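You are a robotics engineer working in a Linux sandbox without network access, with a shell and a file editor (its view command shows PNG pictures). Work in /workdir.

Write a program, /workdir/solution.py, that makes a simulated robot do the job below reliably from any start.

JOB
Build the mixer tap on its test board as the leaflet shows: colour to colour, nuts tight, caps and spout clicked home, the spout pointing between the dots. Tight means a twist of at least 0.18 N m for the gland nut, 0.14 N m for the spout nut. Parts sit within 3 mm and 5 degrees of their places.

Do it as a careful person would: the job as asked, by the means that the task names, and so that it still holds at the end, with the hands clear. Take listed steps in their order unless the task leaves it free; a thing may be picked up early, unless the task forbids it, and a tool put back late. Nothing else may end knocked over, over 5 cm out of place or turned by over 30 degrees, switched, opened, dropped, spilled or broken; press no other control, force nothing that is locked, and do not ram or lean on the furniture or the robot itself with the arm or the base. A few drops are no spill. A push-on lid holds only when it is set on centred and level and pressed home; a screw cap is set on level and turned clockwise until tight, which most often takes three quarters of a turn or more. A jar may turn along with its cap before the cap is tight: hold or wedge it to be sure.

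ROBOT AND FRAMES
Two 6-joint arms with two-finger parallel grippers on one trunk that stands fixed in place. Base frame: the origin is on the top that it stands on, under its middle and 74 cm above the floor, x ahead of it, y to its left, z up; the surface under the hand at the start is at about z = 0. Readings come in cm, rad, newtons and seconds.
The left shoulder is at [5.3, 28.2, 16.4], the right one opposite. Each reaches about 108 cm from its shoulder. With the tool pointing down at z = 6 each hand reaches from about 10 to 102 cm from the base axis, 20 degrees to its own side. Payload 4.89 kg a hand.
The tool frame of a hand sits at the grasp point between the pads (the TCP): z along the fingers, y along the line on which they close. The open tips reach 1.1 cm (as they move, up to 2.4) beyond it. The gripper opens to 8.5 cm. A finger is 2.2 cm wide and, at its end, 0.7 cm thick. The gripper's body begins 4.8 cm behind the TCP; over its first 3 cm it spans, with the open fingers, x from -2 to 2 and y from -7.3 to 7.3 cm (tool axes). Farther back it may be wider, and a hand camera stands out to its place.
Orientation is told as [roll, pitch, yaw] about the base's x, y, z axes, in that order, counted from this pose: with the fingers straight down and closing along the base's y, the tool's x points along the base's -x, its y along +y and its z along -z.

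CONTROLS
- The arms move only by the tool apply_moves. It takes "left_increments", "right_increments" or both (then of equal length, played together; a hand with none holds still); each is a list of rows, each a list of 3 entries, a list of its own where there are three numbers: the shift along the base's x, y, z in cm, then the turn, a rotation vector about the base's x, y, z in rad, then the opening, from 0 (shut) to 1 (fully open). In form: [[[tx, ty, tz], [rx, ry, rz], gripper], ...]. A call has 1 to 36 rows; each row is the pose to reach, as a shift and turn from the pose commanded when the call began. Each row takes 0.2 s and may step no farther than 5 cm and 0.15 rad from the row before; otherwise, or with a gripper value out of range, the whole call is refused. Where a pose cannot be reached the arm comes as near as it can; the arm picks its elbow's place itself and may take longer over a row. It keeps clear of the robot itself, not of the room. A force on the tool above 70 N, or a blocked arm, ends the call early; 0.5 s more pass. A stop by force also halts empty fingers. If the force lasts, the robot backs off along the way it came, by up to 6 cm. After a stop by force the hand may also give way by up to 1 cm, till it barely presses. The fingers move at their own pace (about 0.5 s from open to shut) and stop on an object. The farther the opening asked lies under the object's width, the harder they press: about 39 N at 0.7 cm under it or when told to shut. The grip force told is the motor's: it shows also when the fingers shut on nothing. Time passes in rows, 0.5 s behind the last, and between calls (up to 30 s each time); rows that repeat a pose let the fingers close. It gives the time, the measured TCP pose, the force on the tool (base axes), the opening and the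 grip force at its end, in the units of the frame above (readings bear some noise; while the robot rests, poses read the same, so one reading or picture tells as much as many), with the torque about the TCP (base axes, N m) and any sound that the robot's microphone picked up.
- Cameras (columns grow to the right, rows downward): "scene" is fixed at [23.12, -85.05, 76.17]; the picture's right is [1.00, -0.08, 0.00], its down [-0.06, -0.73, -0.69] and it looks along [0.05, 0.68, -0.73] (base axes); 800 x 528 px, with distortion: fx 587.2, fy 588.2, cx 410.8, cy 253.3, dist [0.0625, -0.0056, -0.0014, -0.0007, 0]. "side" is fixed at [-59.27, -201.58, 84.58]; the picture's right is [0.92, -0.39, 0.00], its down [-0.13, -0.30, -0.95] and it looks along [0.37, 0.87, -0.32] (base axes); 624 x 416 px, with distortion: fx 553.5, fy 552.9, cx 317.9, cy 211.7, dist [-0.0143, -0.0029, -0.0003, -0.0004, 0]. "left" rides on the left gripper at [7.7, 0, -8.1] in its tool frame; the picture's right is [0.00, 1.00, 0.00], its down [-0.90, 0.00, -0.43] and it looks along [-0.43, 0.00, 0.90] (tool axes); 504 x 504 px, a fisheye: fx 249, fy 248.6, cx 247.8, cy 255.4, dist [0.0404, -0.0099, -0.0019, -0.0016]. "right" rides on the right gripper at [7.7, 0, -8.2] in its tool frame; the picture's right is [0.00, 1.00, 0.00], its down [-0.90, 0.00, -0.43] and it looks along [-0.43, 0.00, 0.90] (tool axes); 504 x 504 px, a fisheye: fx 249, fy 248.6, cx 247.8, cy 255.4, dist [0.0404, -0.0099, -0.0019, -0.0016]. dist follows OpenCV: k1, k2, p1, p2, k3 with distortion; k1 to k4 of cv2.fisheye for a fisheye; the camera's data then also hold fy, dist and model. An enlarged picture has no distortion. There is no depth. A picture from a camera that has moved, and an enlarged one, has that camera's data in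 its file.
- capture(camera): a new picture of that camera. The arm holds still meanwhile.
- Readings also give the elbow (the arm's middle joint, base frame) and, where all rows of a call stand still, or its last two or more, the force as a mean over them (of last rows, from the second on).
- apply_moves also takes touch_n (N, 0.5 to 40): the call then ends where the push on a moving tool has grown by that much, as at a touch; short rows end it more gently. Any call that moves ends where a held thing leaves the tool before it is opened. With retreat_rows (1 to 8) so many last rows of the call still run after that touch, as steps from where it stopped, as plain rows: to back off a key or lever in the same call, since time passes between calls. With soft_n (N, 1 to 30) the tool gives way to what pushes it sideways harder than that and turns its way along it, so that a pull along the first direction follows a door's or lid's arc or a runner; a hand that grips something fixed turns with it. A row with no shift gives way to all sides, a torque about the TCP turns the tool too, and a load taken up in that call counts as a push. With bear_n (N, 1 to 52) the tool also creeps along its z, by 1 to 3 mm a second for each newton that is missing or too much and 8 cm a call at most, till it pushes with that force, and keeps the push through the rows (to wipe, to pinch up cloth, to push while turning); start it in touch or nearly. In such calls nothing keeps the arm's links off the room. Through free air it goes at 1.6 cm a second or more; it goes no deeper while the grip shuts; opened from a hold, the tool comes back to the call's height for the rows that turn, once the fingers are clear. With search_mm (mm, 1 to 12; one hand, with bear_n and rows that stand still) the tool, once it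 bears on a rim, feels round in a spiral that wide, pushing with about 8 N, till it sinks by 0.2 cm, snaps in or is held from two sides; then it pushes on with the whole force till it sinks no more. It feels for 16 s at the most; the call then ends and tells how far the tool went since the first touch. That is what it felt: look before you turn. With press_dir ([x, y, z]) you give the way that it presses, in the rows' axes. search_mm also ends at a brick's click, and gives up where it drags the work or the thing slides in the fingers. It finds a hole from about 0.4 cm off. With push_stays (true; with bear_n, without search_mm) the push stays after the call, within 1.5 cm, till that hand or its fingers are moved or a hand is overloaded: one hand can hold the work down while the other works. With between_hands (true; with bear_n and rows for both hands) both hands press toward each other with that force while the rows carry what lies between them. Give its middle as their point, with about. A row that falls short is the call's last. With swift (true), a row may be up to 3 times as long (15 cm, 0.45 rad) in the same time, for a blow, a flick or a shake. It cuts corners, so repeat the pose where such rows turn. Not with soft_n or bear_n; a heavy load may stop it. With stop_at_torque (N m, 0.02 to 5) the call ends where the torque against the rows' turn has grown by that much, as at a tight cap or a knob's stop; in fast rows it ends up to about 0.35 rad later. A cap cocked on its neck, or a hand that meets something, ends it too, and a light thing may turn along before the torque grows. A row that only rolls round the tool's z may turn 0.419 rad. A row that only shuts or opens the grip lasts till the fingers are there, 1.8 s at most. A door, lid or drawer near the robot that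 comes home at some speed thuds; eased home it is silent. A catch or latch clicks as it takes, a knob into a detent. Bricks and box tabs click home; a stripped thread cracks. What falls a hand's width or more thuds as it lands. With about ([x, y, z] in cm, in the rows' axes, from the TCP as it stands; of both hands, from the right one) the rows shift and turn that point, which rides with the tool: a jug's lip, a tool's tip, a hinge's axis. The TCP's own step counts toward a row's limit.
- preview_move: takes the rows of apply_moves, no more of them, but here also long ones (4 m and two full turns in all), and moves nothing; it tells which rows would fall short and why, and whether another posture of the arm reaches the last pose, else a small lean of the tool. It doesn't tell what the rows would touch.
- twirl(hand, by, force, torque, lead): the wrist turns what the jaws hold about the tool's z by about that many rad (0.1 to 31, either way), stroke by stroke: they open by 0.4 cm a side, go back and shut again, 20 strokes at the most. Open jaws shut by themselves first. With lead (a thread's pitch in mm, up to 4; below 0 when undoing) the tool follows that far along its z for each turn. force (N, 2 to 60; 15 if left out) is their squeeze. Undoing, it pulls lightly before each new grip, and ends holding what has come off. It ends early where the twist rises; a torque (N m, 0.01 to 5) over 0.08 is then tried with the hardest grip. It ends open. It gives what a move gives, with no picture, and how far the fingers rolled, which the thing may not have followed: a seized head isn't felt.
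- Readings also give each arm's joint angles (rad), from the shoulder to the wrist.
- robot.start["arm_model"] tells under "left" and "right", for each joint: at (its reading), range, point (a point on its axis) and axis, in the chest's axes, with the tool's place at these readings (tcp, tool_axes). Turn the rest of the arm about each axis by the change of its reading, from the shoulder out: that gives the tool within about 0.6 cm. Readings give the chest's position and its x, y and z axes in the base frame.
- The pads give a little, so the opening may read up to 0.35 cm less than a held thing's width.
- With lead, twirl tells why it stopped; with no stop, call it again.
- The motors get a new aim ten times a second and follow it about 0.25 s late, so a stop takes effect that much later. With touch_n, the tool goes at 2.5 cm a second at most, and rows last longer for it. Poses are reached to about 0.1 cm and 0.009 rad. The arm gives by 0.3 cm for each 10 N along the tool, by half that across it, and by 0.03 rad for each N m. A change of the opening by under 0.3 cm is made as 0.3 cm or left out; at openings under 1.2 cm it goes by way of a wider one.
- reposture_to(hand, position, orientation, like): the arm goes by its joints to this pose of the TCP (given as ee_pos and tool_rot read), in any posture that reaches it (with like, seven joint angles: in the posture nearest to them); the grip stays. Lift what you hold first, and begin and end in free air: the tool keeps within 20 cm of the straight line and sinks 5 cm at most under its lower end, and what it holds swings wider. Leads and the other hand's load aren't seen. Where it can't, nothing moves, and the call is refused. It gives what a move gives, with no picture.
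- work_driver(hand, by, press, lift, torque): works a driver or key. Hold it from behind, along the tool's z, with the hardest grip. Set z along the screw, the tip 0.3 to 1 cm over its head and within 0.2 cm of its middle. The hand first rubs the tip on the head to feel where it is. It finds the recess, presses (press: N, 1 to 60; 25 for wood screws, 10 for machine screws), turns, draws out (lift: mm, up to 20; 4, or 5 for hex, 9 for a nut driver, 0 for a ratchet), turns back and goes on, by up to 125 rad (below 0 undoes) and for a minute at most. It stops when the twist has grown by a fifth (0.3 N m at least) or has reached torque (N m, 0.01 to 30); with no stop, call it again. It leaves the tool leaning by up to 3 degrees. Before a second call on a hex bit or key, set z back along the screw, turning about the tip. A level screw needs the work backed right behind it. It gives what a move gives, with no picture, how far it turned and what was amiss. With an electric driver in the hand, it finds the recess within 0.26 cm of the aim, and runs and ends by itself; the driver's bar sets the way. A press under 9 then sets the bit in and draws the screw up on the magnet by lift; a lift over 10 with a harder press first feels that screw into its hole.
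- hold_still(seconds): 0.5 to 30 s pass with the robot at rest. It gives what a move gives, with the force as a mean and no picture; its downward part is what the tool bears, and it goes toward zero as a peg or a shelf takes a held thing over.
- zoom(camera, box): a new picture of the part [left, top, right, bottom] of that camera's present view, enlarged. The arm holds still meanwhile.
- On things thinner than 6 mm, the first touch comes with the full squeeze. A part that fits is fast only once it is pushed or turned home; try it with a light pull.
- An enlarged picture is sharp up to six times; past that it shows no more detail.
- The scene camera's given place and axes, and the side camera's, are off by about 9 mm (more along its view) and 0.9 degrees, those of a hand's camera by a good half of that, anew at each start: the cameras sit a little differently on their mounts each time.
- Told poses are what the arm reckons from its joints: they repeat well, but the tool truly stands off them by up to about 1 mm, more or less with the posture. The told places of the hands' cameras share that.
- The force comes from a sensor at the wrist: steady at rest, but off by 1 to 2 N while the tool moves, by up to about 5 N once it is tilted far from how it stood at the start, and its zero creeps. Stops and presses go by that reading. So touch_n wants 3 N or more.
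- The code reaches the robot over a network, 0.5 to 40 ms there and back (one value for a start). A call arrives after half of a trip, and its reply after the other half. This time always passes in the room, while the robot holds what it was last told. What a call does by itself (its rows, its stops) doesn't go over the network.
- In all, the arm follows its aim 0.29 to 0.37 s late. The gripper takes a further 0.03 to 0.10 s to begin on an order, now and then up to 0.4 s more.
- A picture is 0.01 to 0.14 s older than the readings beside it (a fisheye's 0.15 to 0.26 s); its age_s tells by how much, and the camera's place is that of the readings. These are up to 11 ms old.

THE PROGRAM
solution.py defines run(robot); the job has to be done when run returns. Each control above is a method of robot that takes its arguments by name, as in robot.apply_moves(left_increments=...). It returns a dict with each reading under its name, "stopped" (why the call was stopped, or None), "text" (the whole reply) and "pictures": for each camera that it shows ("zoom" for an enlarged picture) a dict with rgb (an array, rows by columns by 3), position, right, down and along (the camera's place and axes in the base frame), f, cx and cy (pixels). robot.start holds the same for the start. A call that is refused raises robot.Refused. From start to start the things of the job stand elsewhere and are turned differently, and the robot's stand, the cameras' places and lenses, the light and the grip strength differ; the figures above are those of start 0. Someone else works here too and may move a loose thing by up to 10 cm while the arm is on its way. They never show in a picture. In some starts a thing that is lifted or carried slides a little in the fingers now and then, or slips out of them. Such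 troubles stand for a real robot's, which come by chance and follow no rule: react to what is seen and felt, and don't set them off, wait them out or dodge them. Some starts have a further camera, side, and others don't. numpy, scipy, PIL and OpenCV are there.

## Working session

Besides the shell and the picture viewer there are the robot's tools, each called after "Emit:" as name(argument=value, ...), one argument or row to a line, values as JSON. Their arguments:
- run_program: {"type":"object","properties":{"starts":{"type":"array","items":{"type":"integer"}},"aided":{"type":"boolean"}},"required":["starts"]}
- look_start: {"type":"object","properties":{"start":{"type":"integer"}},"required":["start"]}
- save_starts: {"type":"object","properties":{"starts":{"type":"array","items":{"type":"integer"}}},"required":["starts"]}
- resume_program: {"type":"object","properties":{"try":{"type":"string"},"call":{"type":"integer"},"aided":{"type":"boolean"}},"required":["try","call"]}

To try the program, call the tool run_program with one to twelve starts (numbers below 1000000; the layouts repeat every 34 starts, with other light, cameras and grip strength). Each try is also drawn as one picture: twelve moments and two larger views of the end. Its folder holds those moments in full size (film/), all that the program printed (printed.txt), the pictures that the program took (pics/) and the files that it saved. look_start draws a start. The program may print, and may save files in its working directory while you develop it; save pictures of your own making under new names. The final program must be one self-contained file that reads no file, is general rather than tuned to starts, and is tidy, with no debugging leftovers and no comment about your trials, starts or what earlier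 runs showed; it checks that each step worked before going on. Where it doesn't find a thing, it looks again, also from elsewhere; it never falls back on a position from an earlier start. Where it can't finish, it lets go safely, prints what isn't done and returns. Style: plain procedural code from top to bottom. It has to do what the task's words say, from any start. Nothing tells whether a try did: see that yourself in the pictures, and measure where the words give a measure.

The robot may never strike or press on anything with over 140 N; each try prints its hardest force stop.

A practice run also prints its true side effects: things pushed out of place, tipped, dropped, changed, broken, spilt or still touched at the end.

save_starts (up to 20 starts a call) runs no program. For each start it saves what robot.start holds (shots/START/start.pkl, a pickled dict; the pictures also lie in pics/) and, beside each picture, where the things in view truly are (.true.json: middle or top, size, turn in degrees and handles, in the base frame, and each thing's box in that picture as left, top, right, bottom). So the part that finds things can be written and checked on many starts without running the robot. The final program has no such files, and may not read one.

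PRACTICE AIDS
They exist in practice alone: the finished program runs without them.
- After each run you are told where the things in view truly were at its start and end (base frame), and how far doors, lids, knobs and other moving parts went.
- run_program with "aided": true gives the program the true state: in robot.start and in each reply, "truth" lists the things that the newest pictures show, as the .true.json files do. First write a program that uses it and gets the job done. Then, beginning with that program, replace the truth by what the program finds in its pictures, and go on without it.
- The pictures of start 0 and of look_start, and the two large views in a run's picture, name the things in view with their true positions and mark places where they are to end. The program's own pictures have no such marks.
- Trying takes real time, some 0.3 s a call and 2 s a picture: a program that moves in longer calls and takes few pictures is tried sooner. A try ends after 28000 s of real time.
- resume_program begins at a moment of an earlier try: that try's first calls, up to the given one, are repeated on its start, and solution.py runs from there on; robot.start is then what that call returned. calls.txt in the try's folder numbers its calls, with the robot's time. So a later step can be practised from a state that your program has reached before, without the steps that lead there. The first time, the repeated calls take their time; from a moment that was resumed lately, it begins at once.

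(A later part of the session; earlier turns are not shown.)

```bash
cd /workdir; cat src/c_vision.py src/f_find.py
```

```text
# ---------------------------------------------------------------- measuring in pictures

def camera(picture):
    return chain(picture["told"], S["fix"][picture["hand"]])


def project(picture, points):
    eye, axes = camera(picture)
    seen = (points - eye) @ axes
    return seen[..., :2] / np.maximum(seen[..., 2:], 1e-3) * picture["f"] + picture["centre"]


def sample(image, pixels):
    """The image's values at an array (m, n, 2) of pixel positions; zero outside it."""
    return cv2.remap(image, np.clip(pixels, -9, 9999).astype(np.float32), None, cv2.INTER_LINEAR)


def edge_field(image, blur):
    """Per pixel, the colour gradient squared: its two double-angle components and its size."""
    smooth = cv2.GaussianBlur(image.astype(np.float32), (0, 0), blur)
    gx, gy = (cv2.Sobel(smooth, -1, i, 1 - i, scale=blur / 8) for i in (1, 0))
    xx, yy, xy = (gx * gx).sum(2), (gy * gy).sum(2), (gx * gy).sum(2)
    return np.dstack([xx - yy, 2 * xy, xx + yy])


def edges_of(picture, blur):
    blur = round(2 * max(blur, 1.0)) / 2
    if blur not in picture["edges"]:
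        picture["edges"][blur] = edge_field(picture["rgb"], blur)
    return picture["edges"][blur]


def tip_reach(gap):
    """How far the finger tips stand beyond the TCP at this gap."""
    return 2.42 - 5.715 + np.sqrt(5.715 ** 2 - (gap / 2 - 0.64) ** 2)


def in_sight(picture, points):
    """Which points lie inside the picture and are not behind the gripper."""
    pixels = project(picture, points)
    free = ((pixels > 3) & (pixels < len(picture["rgb"]) - 4)).all(-1)
    eye = S["mount"][picture["hand"]][0]
    rays = (points - picture["tool"][0]) @ picture["tool"][1] - eye
    for face in (1.2, 0.0, -1.2):
        share = (face - eye[0]) / np.minimum(rays[..., 0], -1e-6)
        wide, deep = abs(eye[1] + share * rays[..., 1]), eye[2] + share * rays[..., 2]
        back = tip_reach(picture["gap"]) + 0.1 - deep
        thick = 1.7 + 1.5 * np.maximum(back - 3.5, 0)
        finger = (back > 0) & (wide > picture["gap"] / 2 - 0.08) & (wide < picture["gap"] / 2 + thick)
        free &= ~((share < 1) & (finger | (deep < -3)))
    return free


def outline(shape, pose, picture, spacing=0.12):
    """Points and directions of the shape's edges that this picture can show."""
    eye = chain(inverse(pose), camera(picture))[0]
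    points, tangents = [], []
    for piece in shape:
        origin, axes = piece["pose"]
        view = (eye - origin) @ axes
        for (r, z), (r2, z2) in zip(piece["profile"], np.roll(piece["profile"], -1, 0)):
            if r > 0 and piece["creases"]:
                angle = np.linspace(0, 2 * PI, int(2 * PI * r / spacing) + 4, endpoint=False)
                spoke = np.c_[np.cos(angle), np.sin(angle), 0 * angle]
                points.append((r * spoke + z * Z) @ axes.T + origin)
                tangents.append(np.cross(Z, spoke) @ axes.T)
            if z2 - z > 0.3 and r > 0:
                grazing = (r + (r2 - r) * (view[2] - z) / (z2 - z)) / (length(view[:2]) + 1e-9)
                for sign in (-1, 1) if abs(grazing) < 1 else ():
                    spoke = turn(Z * (heading(view) + sign * np.arccos(grazing)))[:, 0]
                    line = np.linspace(r * spoke + z * Z, r2 * spoke + z2 * Z, int((z2 - z) / spacing) + 3)
                    points.append(line[1:-1] @ axes.T + origin)
                    tangents.append(unit(line[2:] - line[:-2]) @ axes.T)
    points, tangents = np.vstack(points), np.vstack(tangents)
    steps = np.cumsum(np.linspace(0.06, 0.25, 44))
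    rays = points[:, None] + unit(eye - points)[:, None] * steps[:, None]
    visible = in_sight(picture, points @ pose[1].T + pose[0])
    for piece in shape:
        local = (rays[visible] - piece["pose"][0]) @ piece["pose"][1]
        rows, columns = piece["inside"].shape
        row = np.clip(local[..., 2] * 50 + 2.5, 0, rows - 1).astype(int)
        column = np.minimum(np.hypot(local[..., 0], local[..., 1]) * 50 + 0.5, columns - 1).astype(int)
        visible[visible] = ~piece["inside"][row, column].any(1)
    return points[visible], tangents[visible]


def drawn(picture, pose, points, tangents):
    """Where an outline falls in the picture, and its normals there."""
    pixels = project(picture, points @ pose[1].T + pose[0])
    along = unit(project(picture, (points + 0.01 * tangents) @ pose[1].T + pose[0]) - pixels)
    return pixels, along[:, ::-1] * [1, -1]


def across(field, normals):
    """The part of the sampled edge field that lies across the outline, less the part along it."""
    nx, ny = normals.T
    return field[..., 0] * (nx * nx - ny * ny) + field[..., 1] * 2 * nx * ny


def slide_match(shape, pose, picture, reach, plane=(X, Y)):
    """Slides the shape in a plane to where its outline fits best. Gives that pose and the fit, 0 to 1."""
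    scale = picture["f"] / length(pose[0] - camera(picture)[0])
    while True:
        step = max(reach / 14, 1 / scale)
        points, tangents = outline(shape, pose, picture)
        if len(points) < 20:
            return pose, 0.0
        normals = drawn(picture, pose, points, tangents)[1]
        grid = np.arange(-np.ceil(reach / step), np.ceil(reach / step) + 1) * step
        shifts = (grid[:, None, None] * plane[0] + grid[:, None] * plane[1]).reshape(-1, 3)
        pixels = project(picture, points @ pose[1].T + pose[0] + shifts[:, None])
        field = sample(edges_of(picture, 0.45 * step * scale), pixels)
        fits = (across(field, normals) / (field[..., 2] + 12)).mean(1)
        pose = shifted(pose, shifts[fits.argmax()])
        if step * scale < 1.6:
            return pose, float(fits.max())
        reach = 2.5 * step


def spin_match(shape, pose, picture):
    """Turns the shape about the upright through its origin to where its outline fits best."""
    yaws = np.arange(-PI / 12, PI / 12, 0.02)
    trials = []
    for sector in np.arange(12) * PI / 6:
        points, tangents = outline(shape, (pose[0], turn(sector * Z) @ pose[1]), picture, 0.25)
        for axes in turn((sector + yaws)[:, None] * Z) @ pose[1] if len(points) else ():
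            pixels, normals = drawn(picture, (pose[0], axes), points, tangents)
            field = sample(edges_of(picture, 1.5), pixels[None])
            trials.append(((across(field, normals) / (field[..., 2] + 12) - 0.15).sum(), axes))
    return pose[0], max(trials, key=lambda trial: trial[0], default=pose)[1]


def nearest_edges(field, pixels, normals, window):
    """For each outline pixel, the offset along its normal to the edge beside it, and that edge's weight."""
    offsets = np.arange(-window - 0.5, window + 0.6, 0.5)
    strip = sample(field, pixels + offsets[:, None, None] * normals)
    strength = cv2.GaussianBlur(np.sqrt(np.maximum(across(strip, normals), 0)), (1, 5), 0)
    low, mid, high = strength[:-2], strength[1:-1], strength[2:]
    peaks = mid * ((mid >= low) & (mid > high))
    best = (peaks / (1 + (offsets[1:-1, None] / window * 1.5) ** 2)).argmax(0), np.arange(len(pixels))
    fraction = (high - low)[best] / np.maximum(2 * (2 * mid - low - high)[best], 1e-6)
    return offsets[1:-1][best[0]] + 0.5 * np.clip(fraction, -1, 1), peaks[best] ** 2 / (peaks[best] ** 2 + 30)


def refine(shape, pose, pictures, shifts=(X, Y), turns=(), windows=(5, 3, 2)):
    """Fits the shape's outline to the pictures' edges, free along and about the given directions."""
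    freedoms = np.array([np.r_[v, 0, 0, 0] for v in shifts] + [np.r_[0, 0, 0, v] for v in turns])
    fields = [edges_of(picture, 1.0) for picture in pictures]
    for window in windows:
        outlines = [outline(shape, pose, picture, 0.08) for picture in pictures]
        if min(len(points) for points, _ in outlines) < 20:
            return pose, 0.0
        for _ in range(4):
            slopes, errors, weights = [], [], []
            for picture, field, (points, tangents) in zip(pictures, fields, outlines):
                pixels, normals = drawn(picture, pose, points, tangents)
                error, weight = nearest_edges(field, pixels, normals, window)
                arms = points @ pose[1].T
                moves = freedoms[:, None, :3] + np.cross(freedoms[:, None, 3:], arms)
                slopes.append(((project(picture, pose[0] + arms + 1e-4 * moves) - pixels) * normals).sum(2).T * 1e4)
                errors.append(error)
                weights.append(weight / (1 + (2 * error / window) ** 2))
            slope, error, weight = np.vstack(slopes), np.concatenate(errors), np.concatenate(weights)
            normal = (slope.T * weight) @ slope + 100 * np.eye(len(freedoms))
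            change = np.linalg.solve(normal, slope.T @ (weight * error)) @ freedoms
            pose = pose[0] + change[:3], turn(change[3:]) @ pose[1]
    return pose, float(min(weight.mean() for weight in weights))


# ---------------------------------------------------------------- finding things

# the circles (radius, height) by which each standing thing is first noticed from above
RINGS = {
    "board": [(1.2, 5.0), (0.5, 6.4)], "stand": [(2.6, 3.3)],
    "wall rose": [(2.8, 0.9), (1.8, 1.5), (1.3, 1.5)], "union seal": [(1.2, 0.8), (0.77, 0.8)],
    "mixer body": [(1.9, 5.3), (1.56, 6.2), (1.3, 6.2)], "cartridge": [(1.1, 3.0), (0.7, 4.4)],
    "gland nut": [(1.87, 1.5), (0.82, 1.5)], "spout bush": [(1.18, 3.1), (0.98, 3.1)],
    "spout ring": [(1.57, 0.8), (1.27, 0.8)], "spout nut": [(1.97, 2.0), (1.0, 2.0)],
    "valve cover": [(2.3, 0.9), (1.3, 2.0), (0.77, 2.0)], "cross lever": [(1.08, 1.8), (0.52, 1.8)],
    "index cap": [(0.95, 0.9)],
}
# the colours that each thing may show on circles (radius, height); the first is taken as its own
SWATCHES = {
    "board": [(0.95, 5.0, "brass"), (3.0, BOARD_TOP, "grey")], "stand": [(2.0, 3.3, "grey")],
    "wall rose": [(1.55, 1.5, "grey black")], "union seal": [(1.0, 0.8, "black")],
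    "mixer body": [(1.42, 6.2, "brass wood")], "cartridge": [(1.0, 2.6, "red blue"), (0.2, 6.8, "brass wood")],
    "gland nut": [(1.35, 1.45, "brass")], "spout bush": [(1.08, 3.1, "brass")],
    "spout ring": [(1.41, 0.7, "green")], "spout nut": [(1.5, 2.0, "grey black")],
    "valve cover": [(1.03, 2.0, "grey black")], "cross lever": [(0.8, 1.8, "grey black")],
    "index cap": [(0.7, 1.1, "red blue"), (0.25, 1.1, "red blue")],
}
# red less green and green less blue, as shares of the brightness
HUES = {"red": (0.56, 0.1), "blue": (-0.12, -0.28), "green": (-0.48, 0.42), "brass": (0.18, 0.4),
        "wood": (0.15, 0.25), "grey": (0.02, 0.05)}
GRAIN = 1 / 12  # cm for each pixel of a view from above


def colours_at(picture, pose, points):
    """The names of the colours that the picture shows at these points of a thing."""
    shades = sample(picture["rgb"], project(picture, points @ pose[1].T + pose[0])[None])[0].astype(float)
    hues = -np.diff(shades) / (shades.max(1, keepdims=True) + 10)
    names = np.array(list(HUES))[cdist(hues, list(HUES.values())).argmin(1)]
    dark = shades.max(1) < 0.5 * np.median(picture["rgb"][::8, ::8].max(2))
    return np.where((names == "grey") & dark, "black", names).tolist()


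def colour_at(picture, pose, points):
    names = colours_at(picture, pose, points)
    return max(names, key=names.count)


def band_votes(picture, pose):
    """Above zero where the mixer body shows its blue band along its x axis and its red one against it."""
    eye, votes = chain(inverse(pose), camera(picture))[0], 0
    for end in (1, -1):
        band = np.vstack([circle(1.92, z) for z in (2.4, 2.6, 2.8)])
        facing = (band * [1, 1, 0]) @ (eye - end * SPAN * X) > 1.92 ** 2
        names = np.array(colours_at(picture, pose, band + end * SPAN * X))[facing]
        votes += end * (sum(names == "blue") - sum(names == "red"))
    return votes


def ring_map(field, radius):
    """How well a circle of this radius fits about each pixel of an edge field."""
    reach = int(radius / GRAIN) + 3
    y, x = np.mgrid[-reach:reach + 1, -reach:reach + 1]
    band = np.exp(-(np.hypot(x, y) - radius / GRAIN) ** 2)
    waves = np.cos(2 * np.arctan2(y, x)), np.sin(2 * np.arctan2(y, x))
    return sum(cv2.filter2D(field[..., i] / (field[..., 2] + 20), -1, band * waves[i] / band.sum()) for i in (0, 1))


def candidates(picture, kinds):
    """Yields (kind, place) wherever the picture shows the circles of one of these kinds."""
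    size = int(2.3 * picture["half"] / GRAIN)
    corner = picture["at"][:2] - size * GRAIN / 2
    square = np.float32([(0, 0), (size, 0), (size, size), (0, size)])
    fields = {}
    for height in {z for kind in kinds for _, z in RINGS[kind]}:
        pixels = project(picture, np.c_[corner + square * GRAIN, np.full(4, height)])
        view = cv2.warpPerspective(picture["rgb"], cv2.getPerspectiveTransform(np.float32(pixels), square),
                                   (size, size), borderMode=cv2.BORDER_REPLICATE)
        fields[height] = edge_field(view, 0.8)
    for kind in kinds:
        fits = np.mean([ring_map(fields[z], radius) for radius, z in RINGS[kind]], 0)
        peaks = np.argwhere((fits == cv2.dilate(fits, np.ones((25, 25)))) & (fits > 0.33))
        for row, column in sorted(peaks, key=lambda peak: -fits[tuple(peak)])[:12]:
            yield kind, np.r_[corner + GRAIN * np.array([column, row]), 0]


def sightings(picture, kinds):
    """The things of these kinds that the picture seems to show."""
    found = []
    for kind, place in candidates(picture, kinds):
        shape, pose = SHAPES[kind], (place, EYE)
        swatches = SWATCHES[kind] + [(RINGS[kind][0][0] + 1.5, 0, "wood brass")] * (kind != "board")
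        colours = [colour_at(picture, pose, circle(radius, z)) for radius, z, _ in swatches]
        if (in_sight(picture, place + circle(*RINGS[kind][0])).mean() < 0.8
                or any(colour not in allowed for colour, (_, _, allowed) in zip(colours, swatches))):
            continue
        if len(shape) > 1:
            pose = refine(shape, spin_match(shape, pose, picture), [picture], turns=(Z,))[0]
        pose, fit = slide_match(shape, pose, picture, 0.3)
        if kind == "mixer body" and band_votes(picture, pose) < 0:
            pose = chain(pose, HALF_TURN)
        if fit > 0.55:
            found.append({"kind": kind, "shape": shape, "pose": pose, "colour": colours[0], "fit": fit,
                          "eye": camera(picture)[0], "proof": (fit - 0.4) * len(outline(shape, pose, picture)[0]) ** 0.5})
    return found


def hidden(eye, point, solids):
    """Whether the line of sight through the point down to the table meets one of the solids."""
    line = np.linspace(eye + (point - eye) * eye[2] / (eye[2] - point[2]), eye, 150)
    return bool(solids) and gaps(np.c_[line, np.full(len(line), 0.5)], solids).min() < 0


def add_things(found):
    """Adds the sightings, the surest first, that nothing already known accounts for."""
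    for thing in sorted(found, key=lambda thing: -thing["proof"]):
        solids = S["fixtures"] + [one for known in S["things"] for one in solids_of(known["shape"], known["pose"])]
        if not hidden(thing["eye"], thing["pose"][0] + RINGS[thing["kind"]][0][1] * Z, solids):
            S["things"].append(thing)
```

```bash
cd /workdir; cat src/f_survey.py src/g_pick.py
```

```text
# ---------------------------------------------------------------- surveying the table

STANDPOINTS = [(34, 1.27), (44, 0.17), (55, -0.51), (62, -1.09)]  # radius and azimuth of the arm
MORE_STANDPOINTS = [(28, 2.3), (50, 1.0), (58, 0.4), (28, 0.5), (60, -0.1), (32, -0.6), (74, -0.8), (48, -1.2)]


def begin(robot):
    S.update(robot=robot, reading=robot.start, heard="", slipped=False, things=[], fixtures=[], board=None, leaflet=None)
    S.update({key: {} for key in ("aim", "mount", "fix", "lens", "gap", "jaws", "load", "held")})
    for hand in SIDE:
        shot = robot.start["pictures"][hand]
        S["aim"][hand] = told_pose(hand)
        S["mount"][hand] = chain(inverse(told_pose(hand)), told_camera(shot))
        S["fix"][hand] = np.zeros(3), EYE
        S["lens"][hand] = {key: shot[key] for key in ("f", "cx", "cy", "dist")}
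        S["gap"][hand] = S["jaws"][hand] = finger_gap(hand)
        S["load"][hand], S["held"][hand] = np.zeros((0, 4)), None


def known(kind):
    return [thing for thing in S["things"] if thing["kind"] == kind]


def forget(thing):
    S["things"] = [other for other in S["things"] if other is not thing]


def spout_on(picture, foot, reach):
    """The spout, if the picture shows it standing within reach of this foot; else None."""
    shape = SHAPES["spout"]
    pose = refine(shape, spin_match(shape, (foot, EYE), picture), [picture], turns=(Z,))[0]
    pose, fit = slide_match(shape, pose, picture, reach)
    return {"kind": "spout", "shape": shape, "pose": pose, "colour": None, "fit": fit} if fit > 0.35 else None


def find_spout(hand, pictures):
    """Looks for the spout on each thing in the pictures that seems to be its stand. Notes both and gives the spout."""
    for stand in [stand for picture in pictures for stand in sightings(picture, ["stand"])]:
        spout = spout_on(look(hand, stand["pose"][0] + 12 * Z, 15), stand["pose"][0] + STAND_FLOOR * Z, 0.6)
        if spout:
            S["things"] = [thing for thing in S["things"] if thing["kind"] != "stand"] + [stand, spout]
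            return spout
    return None


def scan(hand):
    """Four pictures of the table round the point under the hand's camera."""
    eye = chain(S["aim"][hand], S["mount"][hand])[0]
    pictures = [look(hand, np.r_[eye[:2], 1] + S["aim"][hand][1] @ [x, y, 0], 14) for x in (-11, 11) for y in (-12, 12)]
    if not known("spout"):
        find_spout(hand, pictures)
    return pictures


def note_parts(pictures):
    add_things([thing for picture in pictures for thing in sightings(picture, list(RINGS)[2:])])


def calibrate(hand, union):
    """Finds how the hand's camera sits on its mount, from views of a union on all sides. Tells whether it did."""
    azimuth = polar(hand, (union[0], DOWN))[1]
    mark, pictures = union[0] + 3.9 * Z, []
    for yaw, offset in [(-2.2, (0, 0, -15)), (-2.2, (7.8, 0, -14)), (-0.75, (4, 5, -15)), (-0.75, (0, 0, -27)),
                        (0.75, (7.8, 0, -23)), (0.75, (4, -5, -15)), (2.2, (0, 0, -15)), (2.2, (7.8, 0, -14))]:
        axes = upright(azimuth + yaw)
        if travel(hand, eye_at(hand, mark + axes @ offset, axes)):
            pictures.append(look(hand, mark, 3.8))

    def misses(guess, views):
        S["fix"][hand] = guess[:3], turn(guess[3:6])
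        return np.r_[np.ravel([project(picture, np.r_[guess[6:], mark[2]]) - pixel for picture, pixel in views]),
                     guess[:3] / 2, guess[3:6] * 10]

    guess = np.r_[np.zeros(6), mark[:2]]
    for reach, heights in ((3.0, np.arange(-2.4, 2.5, 0.8)), (0.5, (-0.4, 0, 0.4)), (0.3, (0,))):
        views = []
        for picture in pictures:
            pose, fit = max((slide_match(SHAPES["union"], (np.r_[guess[6:], BOARD_TOP + z], EYE), picture, reach)
                             for z in heights), key=lambda match: match[1])
            if fit > 0.35:
                views.append((picture, project(picture, refine(SHAPES["union"], pose, [picture])[0][0] + 3.9 * Z)))
        if len(views) < 5:
            return False
        guess = least_squares(misses, guess, loss="soft_l1", args=(views,)).x
        spread = misses(guess, views).std()
    mounts = [chain(inverse(picture["tool"]), camera(picture)) for picture in pictures]
    S["mount"][hand] = np.mean([mount[0] for mount in mounts], 0), mounts[0][1]
    return spread < 3


def find_board(hand, rough):
    """Measures the board from above. Its frame has the middle of the tap as origin and the dots toward -x."""
    middle = chain(rough, (-SPAN * Y, EYE))[0]
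    picture = look_down_on(hand, middle + 3 * Z, 12, upright(polar(hand, (middle, DOWN))[1]))
    if picture is None:
        return
    pose = refine(SHAPES["board"], slide_match(SHAPES["board"], rough, picture, 2.0)[0], [picture], turns=(Z,))[0]
    dots = [colour_at(picture, pose, circle(0.5, 0) + dot) for dot in DOTS]
    red = (dots[0] == "red") + (dots[1] == "blue") - (dots[0] == "blue") - (dots[1] == "red")
    if red and slide_match(SHAPES["board"], pose, picture, 0.1)[1] > 0.45:
        S["board"], S["red side"] = chain(pose, (-SPAN * Y, EYE)), np.sign(red)
        S["fixtures"] += [solid(on_board(-0.5, 0, half[2])[0], half, pose[1])
                          for half in ((5.5, 12.5, BOARD_TOP / 2), (1.2, 14.8, 0.3))] + solids_of(SHAPES["board"][:2], pose)


def on_board(x, y, z, yaw=0.0):
    return chain(S["board"], (np.array([x, y, z]), turn(yaw * Z)))


def find_leaflet(hand):
    """Measures the leaflet that stands behind the board. It and all the room behind it are kept clear of."""
    for x, y, z in ((20, 0, 54), (14, 10 * SIDE[hand], 50), (10, 18 * SIDE[hand], 46)):
        eye = on_board(x, y, z)[0]
        if not travel(hand, eye_at(hand, eye, upright(-SIDE[hand] * 0.3))):
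            continue
        picture = look(hand, on_board(30, 0, 14)[0], 36)
        trials = [slide_match(SHAPES["leaflet"], on_board(24, side, 0, yaw), picture, 6)
                  for side in (-6, 6) for yaw in np.arange(-0.21, 0.22, 0.03)]
        pose = refine(SHAPES["leaflet"], max(trials, key=lambda trial: trial[1])[0], [picture], turns=(Z,))[0]
        if slide_match(SHAPES["leaflet"], pose, picture, 0.2)[1] > 0.4:
            S["leaflet"] = pose
            S["fixtures"] += [solid(pose[0] + pose[1] @ [7.4, 0, 13.3], (0.7, 21.5, 15.5), pose[1] @ turn(0.49 * Y)),
                              solid(pose[0] + 70 * X, (50, 200, 200))]
            return


def survey():
    """Finds the board, the leaflet and the parts, and calibrates both hands' cameras. Tells whether that worked."""
    for hand in SIDE:
        rise(hand, 38 - S["aim"][hand][0][2])
        set_jaws(hand, 4)
    for hand in SIDE:
        travel(hand, swung_to(hand, 38, polar(hand, S["aim"][hand])[1] * SIDE[hand]))
        if not known("spout"):
            scan(hand)
    for hand in SIDE:
        park(OTHER[hand])
        pictures = []
        for standpoints in (STANDPOINTS, MORE_STANDPOINTS):
            for standpoint in standpoints:
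                pictures += scan(hand) if travel(hand, swung_to(hand, *standpoint)) else []
            boards = [board for picture in pictures for board in sightings(picture, ["board"])]
            rough = max(boards, key=lambda board: board["proof"])["pose"] if boards else None
            if rough and calibrate(hand, shifted(rough, BOARD_TOP * Z)):
                if not S["board"]:
                    find_board(hand, rough)
                if S["board"]:
                    break
        else:
            return False
        if not S["leaflet"]:
            find_leaflet(hand)
        note_parts(pictures)
    return True


def loose(kind, colour=None):
    return [thing for thing in known(kind) if not thing.get("fitted") and colour in (None, thing["colour"])]


# ---------------------------------------------------------------- picking up

# width: between the shut jaws; tips: height of the finger tips over the foot; shut, open: the gaps asked for;
# aside: from the part's axis to the TCP along the jaws (the soft ring is taken by its wall)
Grip = namedtuple("Grip", "width tips shut open aside", defaults=[0.0])
GRIPS = {
    "wall rose": Grip(5.6, 0.15, 4.6, 6.8), "union seal": Grip(2.2, 0.12, 2.2, 3.5),
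    "mixer body": Grip(3.8, 3.0, 2.8, 5.0), "cartridge": Grip(0.8, 4.55, 0.0, 2.0),
    "gland nut": Grip(3.75, 0.25, 2.7, 4.9), "spout bush": Grip(2.36, 1.9, 1.3, 3.5),
    "spout ring": Grip(0.33, 0.35, 0.0, 1.4, 1.41), "spout nut": Grip(3.95, 0.5, 2.9, 5.1),
    "valve cover": Grip(4.55, 0.2, 3.5, 5.8), "cross lever": Grip(2.1, 0.3, 1.1, 3.3),
    "index cap": Grip(1.87, 0.25, 0.8, 3.1), "spout": Grip(1.85, 12.6, 0.0, 3.6),
}


def grasp_pose(thing, yaw, lean=0.0, offset=0.0, high=False):
    """The tool pose that takes a standing part, offset along the pads. A long part's own yaw is added."""
    grip = GRIPS[thing["kind"]]
    yaw += heading(thing["pose"][1][:, 0]) if thing["kind"] in LONG else 0
    axes = upright(yaw) @ turn(lean * Y)
    tips = height_of(thing["shape"]) - 0.5 if high else grip.tips
    raised = 1.1 * abs(np.sin(lean)) + offset * np.sin(lean)
    return thing["pose"][0] + (tips + raised) * Z - axes @ [offset, grip.aside, tip_reach(grip.width)], axes


def hover_over(thing, grasp, extra=0.0):
    back = (height_of(thing["shape"]) - GRIPS[thing["kind"]].tips + 1.5) / -grasp[1][2, 2]
    return shifted(grasp, extra * Z - back * grasp[1][:, 2])


def lifted(thing, grasp):
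    """Where the tool has drawn the thing clear: straight up out of its stand or off the tap, else the way it came."""
    if thing["kind"] == "spout" and tilt(thing["pose"]) < 0.1:
        return shifted(grasp, 4.5 * thing["pose"][1][:, 2])
    return shifted(grasp, 5 * Z) if place_of(thing)[2] > 1.5 else hover_over(thing, grasp)


def manners(kind):
    """The (lean, offset, high) of the grasps that suit a part, the plainest first."""
    if kind == "spout":
        return [(0, 0, False)]
    if kind == "spout ring":  # a whole finger would wedge in it, so only its corner goes in
        return [(0.5, -1.0, False), (-0.5, 1.0, False)]
    plain = [(lean, offset, False) for lean in (0, 0.15, -0.15, 0.3, -0.3, 0.5, -0.5, 0.7, -0.7, 0.9)
             for offset in (0, 0.6, -0.6) if 1.1 * abs(np.sin(lean)) + offset * np.sin(lean) < 0.4]
    return plain + [(1.1, -0.8, False)] + [(0, 0, True)] * ("nut" in kind)


def grasp_options(hand, thing, parking):
    """The ways (merit, (yaw, lean, offset, high)) in which this hand has room to take the thing."""
    kind, options = thing["kind"], []
    solids = obstacles(hand, [thing], parking)
    yaws = {"spout": [0], "mixer body": [0, PI], "cross lever": [0, PI]}.get(kind, np.arange(32) * PI / 16)
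    for lean, offset, high in manners(kind):
        grasps = [grasp_pose(thing, yaw, lean, offset, high) for yaw in yaws]
        poses = grasps + [hover_over(thing, grasp, extra) for extra in (0, 5) for grasp in grasps]
        free = pose_clearance(hand, poses, GRIPS[kind].open, solids).reshape(3, -1).min(0)
        awkward = 1.5 * abs(lean) + 0.4 * abs(offset) + 0.3 * high
        options += [(min(room, 1.0) + 0.1 * room - 0.08 * abs(polar(hand, grasp)[5]) - awkward, (yaw, lean, offset, high))
                    for yaw, grasp, room in zip(yaws, grasps, free) if room > 0.1]
        if not awkward and free.max() > 2.5:
            break
    return options


def measure(thing, pictures, reach):
    """Where a thing is, from two pictures of it: (pose, fit). The spout's chrome mirrors the table, which blurs
    its outline, so its foot is taken as known."""
    shape = thing["shape"]
    if thing["kind"] == "spout":
        pose = refine(shape, thing["pose"], pictures, (), EYE, (8, 5, 3))[0]
        return pose, min(slide_match(shape, pose, picture, 0.05)[1] for picture in pictures)
    first, fit = slide_match(shape, thing["pose"], pictures[0], reach)
    ray = unit(focus_of(thing)[0] - camera(pictures[0])[0])
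    sideways = unit(np.cross(ray, camera(pictures[1])[0] - camera(pictures[0])[0]))
    second, second_fit = slide_match(shape, first, pictures[1], 0.8, (ray, 0.15 * sideways))
    return refine(shape, second, pictures, EYE, (Z,) * (thing["kind"] in LONG))[0], min(fit, second_fit)


def shut_on(hand, kind):
    """Shuts the jaws on a part; on the soft seal so that it is held and yet stays round."""
    for _ in range(8):
        set_jaws(hand, GRIPS[kind].shut)
        if kind != "union seal" or abs(finger_gap(hand) - GRIPS[kind].shut) < 0.06:
            return
        set_jaws(hand, GRIPS[kind].width + 0.6)
    set_jaws(hand, GRIPS[kind].shut)


def holding(hand):
    """Whether the readings allow that the held thing is still in the fingers; a soft one hardly shows in the force."""
    squeezed = S["reading"][hand + "_grip_force"] > 2 or S["held"][hand]["kind"] in SOFT
    return squeezed and finger_gap(hand) > 0.15 and not S["slipped"]


def take_hold(hand, thing):
    """Notes that the thing rides with the hand from now on."""
    thing["taken at"], thing["hold"] = S["aim"][hand], chain(inverse(S["aim"][hand]), thing["pose"])
    S["held"][hand], S["slipped"] = thing, False
    S["load"][hand] = balls_of(solids_of(thing["shape"], thing["hold"]))


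def let_go(hand, thing):
    """Opens the jaws and lifts them clear of the thing."""
    grip = GRIPS[thing["kind"]]
    thing["pose"] = chain(told_pose(hand), thing["hold"])
    set_jaws(hand, finger_gap(hand) + grip.open - grip.width)
    S["held"][hand], S["load"][hand] = None, np.zeros((0, 4))
    straight(hand, hover_over(thing, S["aim"][hand]), 0.7)


def hold_seen(hand, thing):
    """How the thing sits between the fingers, by a picture: (pose in the tool frame, fit)."""
    tool = S["aim"][hand]
    pose, shape = chain(tool, thing["hold"]), thing["shape"]
    if thing["kind"] == "spout":
        collar, pivot = pose[0] + 3 * pose[1][:, 2], pose[0] + 14.3 * pose[1][:, 2]
        picture = look(hand, collar, 4)
        seen, fit = slide_match(shape[:2], pose, picture, 2, tool[1].T)
        shift = refine(shape[:2], seen, [picture], tool[1].T[:2])[0][0] - pose[0]
        swing = turn(np.cross(unit(collar - pivot), unit(collar + shift - pivot)))
        return chain(inverse(tool), (pivot + swing @ (pose[0] - pivot), swing @ pose[1])), fit
    picture = look(hand, *focus_of({**thing, "pose": pose}))
    plane = unit(np.cross(tool[1][:, 1], Z)), 0.3 * tool[1][:, 1]
    if thing["kind"] == "spout ring":
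        pose, fit = slide_match(shape, pose, picture, 0.4, plane)
    else:
        pose, fit = max((slide_match(shape, shifted(pose, -sunk * Z), picture, 0.5, plane) for sunk in (0, 0.4, 0.8, 1.2)),
                        key=lambda match: match[1])
        turns = (tool[1][:, 1],) * (thing["kind"] not in SOFT) + (pose[1][:, 2],) * (thing["kind"] in LONG)
        pose = refine(shape, pose, [picture], EYE, turns, (8, 5, 3, 2))[0]
    place, axes = chain(inverse(tool), pose)
    return (np.r_[place[0], thing["hold"][0][1], place[2]], axes), fit


def pick(hand, thing, way):
    """Measures the thing closely, takes it and lifts it. Tells whether that worked."""
    kind, grip, floor = thing["kind"], GRIPS[thing["kind"]], thing["pose"][0][2]
    above = look_down_on(hand, *focus_of(thing), grasp_pose(thing, *way)[1])
    if above is None:
        return False
    seen = known("stand")[0] if kind == "spout" else thing
    pose, fit = slide_match(seen["shape"], seen["pose"], above, 1.8)
    if fit < 0.35:
        return False
    seen["pose"] = refine(seen["shape"], pose, [above], turns=(Z,) * (seen["kind"] in LONG))[0]
    thing["pose"] = np.r_[seen["pose"][0][:2], floor], thing["pose"][1]
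    if not travel(hand, hover_over(thing, grasp_pose(thing, *way))):
        return False
    aslant = look(hand, *focus_of(thing))
    pose, fit = measure(thing, [above, aslant], 0.2)
    if fit < 0.3 or abs(pose[0][2] - floor) > 0.35:
        return False
    thing["pose"] = np.r_[pose[0][:2], floor], pose[1]
    if kind == "mixer body" and band_votes(aslant, pose) + band_votes(above, pose) <= 0:
        thing["pose"] = chain(thing["pose"], HALF_TURN)
        return False
    grasp = grasp_pose(thing, *way)
    hover = hover_over(thing, grasp)
    straight(hand, hover)
    if not straight(hand, grasp, 0.4, touch_n=5):
        straight(hand, hover)
        return False
    shut_on(hand, kind)
    take_hold(hand, thing)
    if not holding(hand) or abs(finger_gap(hand) - grip.width) > 0.3:
        let_go(hand, thing)
        return False
    thing["first seen"] = thing["hold"] if kind in ("spout", "spout ring") else hold_seen(hand, thing)[0]
    straight(hand, lifted(thing, grasp), 0.7)
    return True


def set_down(hand, pose):
    if not straight(hand, pose, 0.3, touch_n=5) and holding(hand):
        push(hand, pose[0][2] + 0.3, 10)


def put_back(hand, thing):
    """Sets the held thing down where it was taken from, or failing that right below, and lets go."""
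    if holding(hand) and travel(hand, lifted(thing, thing["taken at"])):
        set_down(hand, thing["taken at"])
    elif holding(hand):
        set_down(hand, shifted(S["aim"][hand], -chain(S["aim"][hand], thing["hold"])[0] * Z))
    let_go(hand, thing)
```

```bash
cd /workdir; cat src/g_recover.py
```

```text
# ---------------------------------------------------------------- parts that have been moved, or have fallen

# where a part that isn't upright is taken from the side: its width there and the height of that on its axis
WAISTS = {
    "wall rose": (5.5, 0.7), "union seal": (2.0, 0.55), "mixer body": (3.2, 5.8), "cartridge": (2.2, 2.2),
    "gland nut": (3.75, 1.0), "spout bush": (2.36, 1.7), "spout ring": (2.5, 0.55), "spout nut": (3.95, 1.3),
    "valve cover": (4.55, 0.8), "cross lever": (6.8, 1.0), "index cap": (1.87, 0.65), "spout": (1.85, 11.0),
}


def oddities(picture):
    """The places on the table or the board where the picture shows something that nothing known accounts for."""
    field = edges_of(picture, 1.5)
    field = field / (field[..., 2:] + 40)
    board = {"shape": SHAPES["board"] + SHAPES["board's trim"], "pose": on_board(0, SPAN, 0)}
    for thing in S["things"] + [board]:
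        for piece in thing["shape"]:
            origin, axes = chain(thing["pose"], piece["pose"])
            hull = np.vstack([circle(r + 0.35, z) for r, z in piece["profile"]]) @ axes.T + origin
            cv2.fillConvexPoly(field, cv2.convexHull(np.int32(np.clip(project(picture, hull), -9999, 9999))), 0)
    eye, axes = camera(picture)
    mean = cv2.GaussianBlur(field, (0, 0), picture["f"] / length(picture["at"] - eye))
    corners = mean[..., 2] - length(mean[..., :2])
    peaks = np.argwhere((corners == cv2.dilate(corners, np.ones((45, 45)))) & (corners > 0.27))
    solids = [one for one in obstacles(picture["hand"], S["things"]) if one[2] > BOARD_TOP]
    places = []
    for row, column in sorted(peaks, key=lambda peak: -corners[tuple(peak)]):
        ray = axes @ np.r_[([column, row] - picture["centre"]) / picture["f"], 1]
        place = eye + ray * (1 + floor_at(eye + ray * (BOARD_TOP - eye[2]) / ray[2]) - eye[2]) / ray[2]
        ground = colours_at(picture, (place, EYE), circle(4.5, -1))
        if ((place[2] > BOARD_TOP or ground.count("wood") + ground.count("brass") > 9)
                and in_sight(picture, place + circle(1, 0)).all() and not hidden(eye, place, solids)):
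            places.append(place)
    return places


def floor_at(place):
    return BOARD_TOP if gaps(np.r_[place[:2], 1, 0][None], S["fixtures"][:1])[0] <= 0 else 0.0


def postures(kind):
    """The axes of the ways in which a part may come to lie."""
    if kind in LONG:
        tilts, steps, about = (0, PI / 2, -PI / 2 if kind == "spout" else PI), 72, X
    else:
        tilts, steps, about = np.arange(4 if kind in EITHER_WAY_UP else 7) * PI / 6, 24, Y
    return [turn(2 * PI * step / steps * Z) @ turn(angle * about) for angle in tilts
            for step in range(steps if kind in LONG or np.sin(angle) > 0.1 else 1)]


def evidence(shape, pose, pictures):
    """How well the pictures bear out this pose: (the fit summed along the outlines, the mean fit)."""
    fits = np.array([slide_match(shape, pose, picture, 0.03)[1] for picture in pictures])
    return (fits - 0.35) @ [len(outline(shape, pose, picture)[0]) ** 0.5 for picture in pictures], fits.mean()


def best_pose(kind, guesses, pictures):
    """The pose that fits all pictures best, from these guesses and the same turned over: (evidence, pose)."""
    shape, trials = SHAPES[kind], []
    over = 2 * middle_of(shape) * Z, turn(PI * X)
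    for guess in guesses + [chain(guess, over) for guess in guesses if kind not in EITHER_WAY_UP]:
        pose = refine(shape, guess, pictures, EYE, EYE, (16, 10, 5, 3))[0]
        for pose in (pose, refine(shape, guess, pictures, turns=(Z,))[0]):
            trials.append((evidence(shape, pose, pictures), pose))
    return max(trials, key=lambda trial: trial[0])


def examine(hand, kind, colour, place, floors):
    """Looks closely for a part that rests at this place at one of these heights, however it lies.
    Notes and gives the part, or None."""
    shape = SHAPES[kind]
    size = max(radius_of(kind), height_of(shape) / 2)
    pictures = views_of(hand, np.r_[place[:2], np.mean(floors) + 1], 1.6 * size + 2, 3)
    if len(pictures) < 2:
        return None
    matches = [slide_match(shape, resting(shape, axes, np.r_[place[:2], floor]), pictures[0], 0.8 * size + 0.8)
               for axes in postures(kind) for floor in floors]
    matches.sort(key=lambda match: (0.25 - match[1]) * len(outline(shape, match[0], pictures[0], 0.3)[0]) ** 0.5)
    (_, fit), pose = best_pose(kind, [pose for pose, _ in matches[:4 + len(floors)]], pictures)
    inner = 0.88 * outline(shape, pose, pictures[0])[0] + 0.12 * middle_of(shape)
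    colours = colours_at(pictures[0], pose, inner) if fit > 0.45 else ["none"]
    own = [name for name in colours if name in (colour or SWATCHES.get(kind, SWATCHES["wall rose"])[0][2] + " grey" * (kind in LONG))]
    thing = {"kind": kind, "shape": shape, "pose": pose, "colour": colour, "fit": fit}
    place = place_of(thing)
    if len(own) < 0.2 * len(colours) or any(length(place_of(other) - place) < 0.8 for other in known(kind)):
        return None
    if place[2] < floor_at(place) + 0.3:
        place[2] = floor_at(place)
    axes = pose[1] @ turn(PI * X) if kind in EITHER_WAY_UP and tilt(pose) > PI / 2 else pose[1]
    if kind == "mixer body" and sum(band_votes(picture, pose) for picture in pictures) < 0:
        axes = axes @ HALF_TURN[1]
    thing["pose"] = resting(shape, turn(heading(axes[:, 0]) * Z) if tilt((place, axes)) < 0.1 else axes, place)
    S["things"].append(thing)
    return thing


def spot_part(hand, kind, colour, pictures, tried):
    """Examines the places not yet tried at which the pictures may show the part. Gives the part, or None."""
    if kind == "spout":
        return find_spout(hand, pictures)
    places = [place_of(thing) for picture in pictures for thing in sightings(picture, [kind])
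              if all(length(place_of(other) - place_of(thing)) > 1.5 for other in S["things"])]
    for place in places + [place for picture in pictures for place in oddities(picture)[:4]]:
        if all(length((place - other)[:2]) > 1.5 for other in tried):
            tried.append(place)
            thing = examine(hand, kind, colour, place, [floor_at(place)])
            if thing:
                return thing
    return None


def look_round(hand, thing, origin):
    """Looks for a part where it was last known, on the tap too, round that place and along the way that it came
    from its origin. Gives the part, or None."""
    forget(thing)
    kind, last, tried = thing["kind"], place_of(thing), []
    colour = thing["colour"] if thing["colour"] in ("red", "blue") else None
    set_jaws(hand, 4)
    found = None
    if kind == "spout":
        foot = on_board(0, 0, PLACES[kind].seat)[0]
        for picture in views_of(hand, foot + 12 * Z, 13, 1) if length(thing["pose"][0] - foot) < 4 else ():
            found = spout_on(picture, foot, 0.1)
            S["things"] += [found] if found else []
    elif min(length((on_board(0, y, 0)[0] - last)[:2]) for y in (-SPAN, 0, SPAN)) < 2.5:
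        found = examine(hand, kind, colour, last, np.arange(PLACES[kind].seat, PLACES[kind].entry + 0.3, 0.7))
    for place in [last, origin, (last + origin) / 2, *(last + circle(16, 0)[::4])]:
        found = found or spot_part(hand, kind, colour, views_of(hand, np.r_[place[:2], 1], 15, 1), tried)
    return found


def search(kind, colour):
    """Looks all over the table for a part, with both hands' cameras. Tells whether it turned up."""
    tried = []
    for standpoints in (STANDPOINTS, MORE_STANDPOINTS):
        for hand in SIDE:
            park(OTHER[hand])
            for standpoint in standpoints:
                if travel(hand, swung_to(hand, *standpoint)) and spot_part(hand, kind, colour, scan(hand), tried):
                    return True
    return False


def side_grasps(thing, angle):
    """Grasps (merit, tool pose, the part's new axes) in which the part can be set down tilted by only this angle."""
    kind, pose, grasps = thing["kind"], thing["pose"], []
    width, waist = WAISTS[kind]
    spins = [heading(-pose[1][2])] if tilt(pose) < 3 else np.arange(12) * PI / 6
    if kind in LONG:
        spins = [spin for spin in (PI / 2, -PI / 2) if spin * pose[1][2, 1] < 0.15]
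    offset, depth = np.mgrid[-1:1.01:0.1, 0:1.3:0.05].reshape(2, -1, 1)
    for spin in spins:
        goal = resting(thing["shape"], turn(angle * Y) @ turn(-spin * Z), np.zeros(3))
        floors = (pose, place_of(thing)[2]), (goal, 5.25 * (kind == "mixer body" and angle == 0))
        for axes in [upright(spin + flip) @ turn(lean * Y) for flip in (0, PI) for lean in np.arange(-PI, PI, PI / 24)]:
            tips = waist * Z - offset * axes[:, 0] + depth * axes[:, 2]
            margin = np.minimum(1.1 - abs(offset), depth)[:, 0]
            for (origin, turned_to), floor in floors:
                up = turned_to[2] @ axes
                height = origin[2] + tips @ turned_to[2] - abs(up[:2]) @ [1.1, width / 2 + 1] - floor
                margin[(height < 0.12) | (up[2] > -0.36)] = -1
            if margin.max() >= 0:
                tcp = tips[margin.argmax()] - tip_reach(width) * axes[:, 2]
                grasps.append((margin.max(), chain(pose, (tcp, axes)), goal[1]))
    return grasps


def free_spots(thing):
    """The places on the table with most room round them."""
    spots = np.mgrid[16:46:3, -54:55:3, 0:1].reshape(3, -1).T.astype(float)
    solids = [one for one in obstacles("left", [thing]) if one[2] < 15]
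    merits = gaps(np.c_[spots + 2 * Z, np.full(len(spots), 10)], solids) - 0.04 * length(spots - thing["pose"][0])
    chosen = []
    for spot in spots[np.argsort(0.05 * np.maximum(abs(spots[:, 1]), 25) - merits)]:
        if all(length(spot - other) > 5 for other in chosen):
            chosen.append(spot)
    return chosen[:8]


def shifts_of(hand, thing, angle, parking, opening):
    """Yields (tool pose to take it, tool pose to set it down) that bring the part to a free spot at this tilt."""
    solids, spots = obstacles(hand, [thing], parking), free_spots(thing)
    if tilt(thing["pose"]) < 0.1:
        grasps = [(merit, grasp_pose(thing, *way), EYE) for merit, way in grasp_options(hand, thing, parking)]
    else:
        grasps = side_grasps(thing, angle)
    for _, grasp, axes in sorted(grasps, key=lambda option: -option[0]):
        if pose_clearance(hand, [grasp, hover_over(thing, grasp)], opening, solids).min() < 0.1:
            continue
        hold = chain(inverse(grasp), thing["pose"])
        load = balls_of(solids_of(thing["shape"], hold))
        goals = [chain(resting(thing["shape"], turn(k * PI / 6 * Z) @ axes, spot), inverse(hold))
                 for spot in spots for k in range(12)]
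        room = np.minimum(pose_clearance(hand, goals, opening, solids),
                          [gaps(np.c_[load[:, :3] @ goal[1].T + goal[0], load[:, 3]], solids).min() for goal in goals])
        merits = np.minimum(room, 1.5) - 0.004 * np.arange(len(goals)) - [0.1 * abs(polar(hand, goal)[5]) for goal in goals]
        if room[merits.argmax()] > 0.4:
            yield grasp, goals[merits.argmax()]


def carry_over(hand, thing, grasp, goal, shut):
    """Takes the part in this grasp and sets it down at the goal."""
    if not travel(hand, hover_over(thing, grasp)):
        return
    pose, fit = slide_match(thing["shape"], thing["pose"], look(hand, *focus_of(thing)), 0.3)
    grasp, thing["pose"] = shifted(grasp, pose[0] - thing["pose"][0]), pose
    if fit < 0.25 or not straight(hand, grasp, 0.4, touch_n=5):
        straight(hand, hover_over(thing, grasp))
        return
    set_jaws(hand, shut)
    take_hold(hand, thing)
    if holding(hand) and straight(hand, lifted(thing, grasp), 0.7) and travel(hand, shifted(goal, 2 * Z)):
        set_down(hand, goal)
        let_go(hand, thing)
    else:
        put_back(hand, thing)


def move_aside(thing):
    """Moves a part to a free spot, turning it as near upright as one grasp allows. Tells whether there was a way."""
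    kind, origin = thing["kind"], place_of(thing)
    width = WAISTS[kind][0]
    opening, shut = width + 1.2, width - 0.7 * (kind not in SOFT)
    if tilt(thing["pose"]) < 0.1:
        opening, shut = GRIPS[kind].open, GRIPS[kind].shut
    for angle in np.arange(0, tilt(thing["pose"]) + 0.4, PI / 2):
        for hand in sorted(SIDE, key=lambda hand: length(S["aim"][hand][0] - origin)):
            for parking in parkings(OTHER[hand]):
                for grasp, goal in islice(shifts_of(hand, thing, angle, parking, opening), 4):
                    set_jaws(hand, opening)
                    if park(OTHER[hand], [parking]) and way_to(hand, hover_over(thing, grasp), grasp):
                        carry_over(hand, thing, grasp, goal, shut)
                        look_round(hand, thing, origin)
                        return True
    return False


def make_room(things):
    """Stands one of these parts where it can be taken, or else moves a neighbour that is in the way."""
    near = [other for other in S["things"] if other["kind"] in GRIPS and other["kind"] != "spout" and not other.get("fitted")
            and 0 < length(place_of(other) - place_of(things[0])) < 14 + radius_of(other["kind"])]
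    near.sort(key=lambda other: length(place_of(other) - place_of(things[0])) - height_of(other["shape"]))
    return any(move_aside(thing) for thing in things + near if thing["kind"] != "spout")
```

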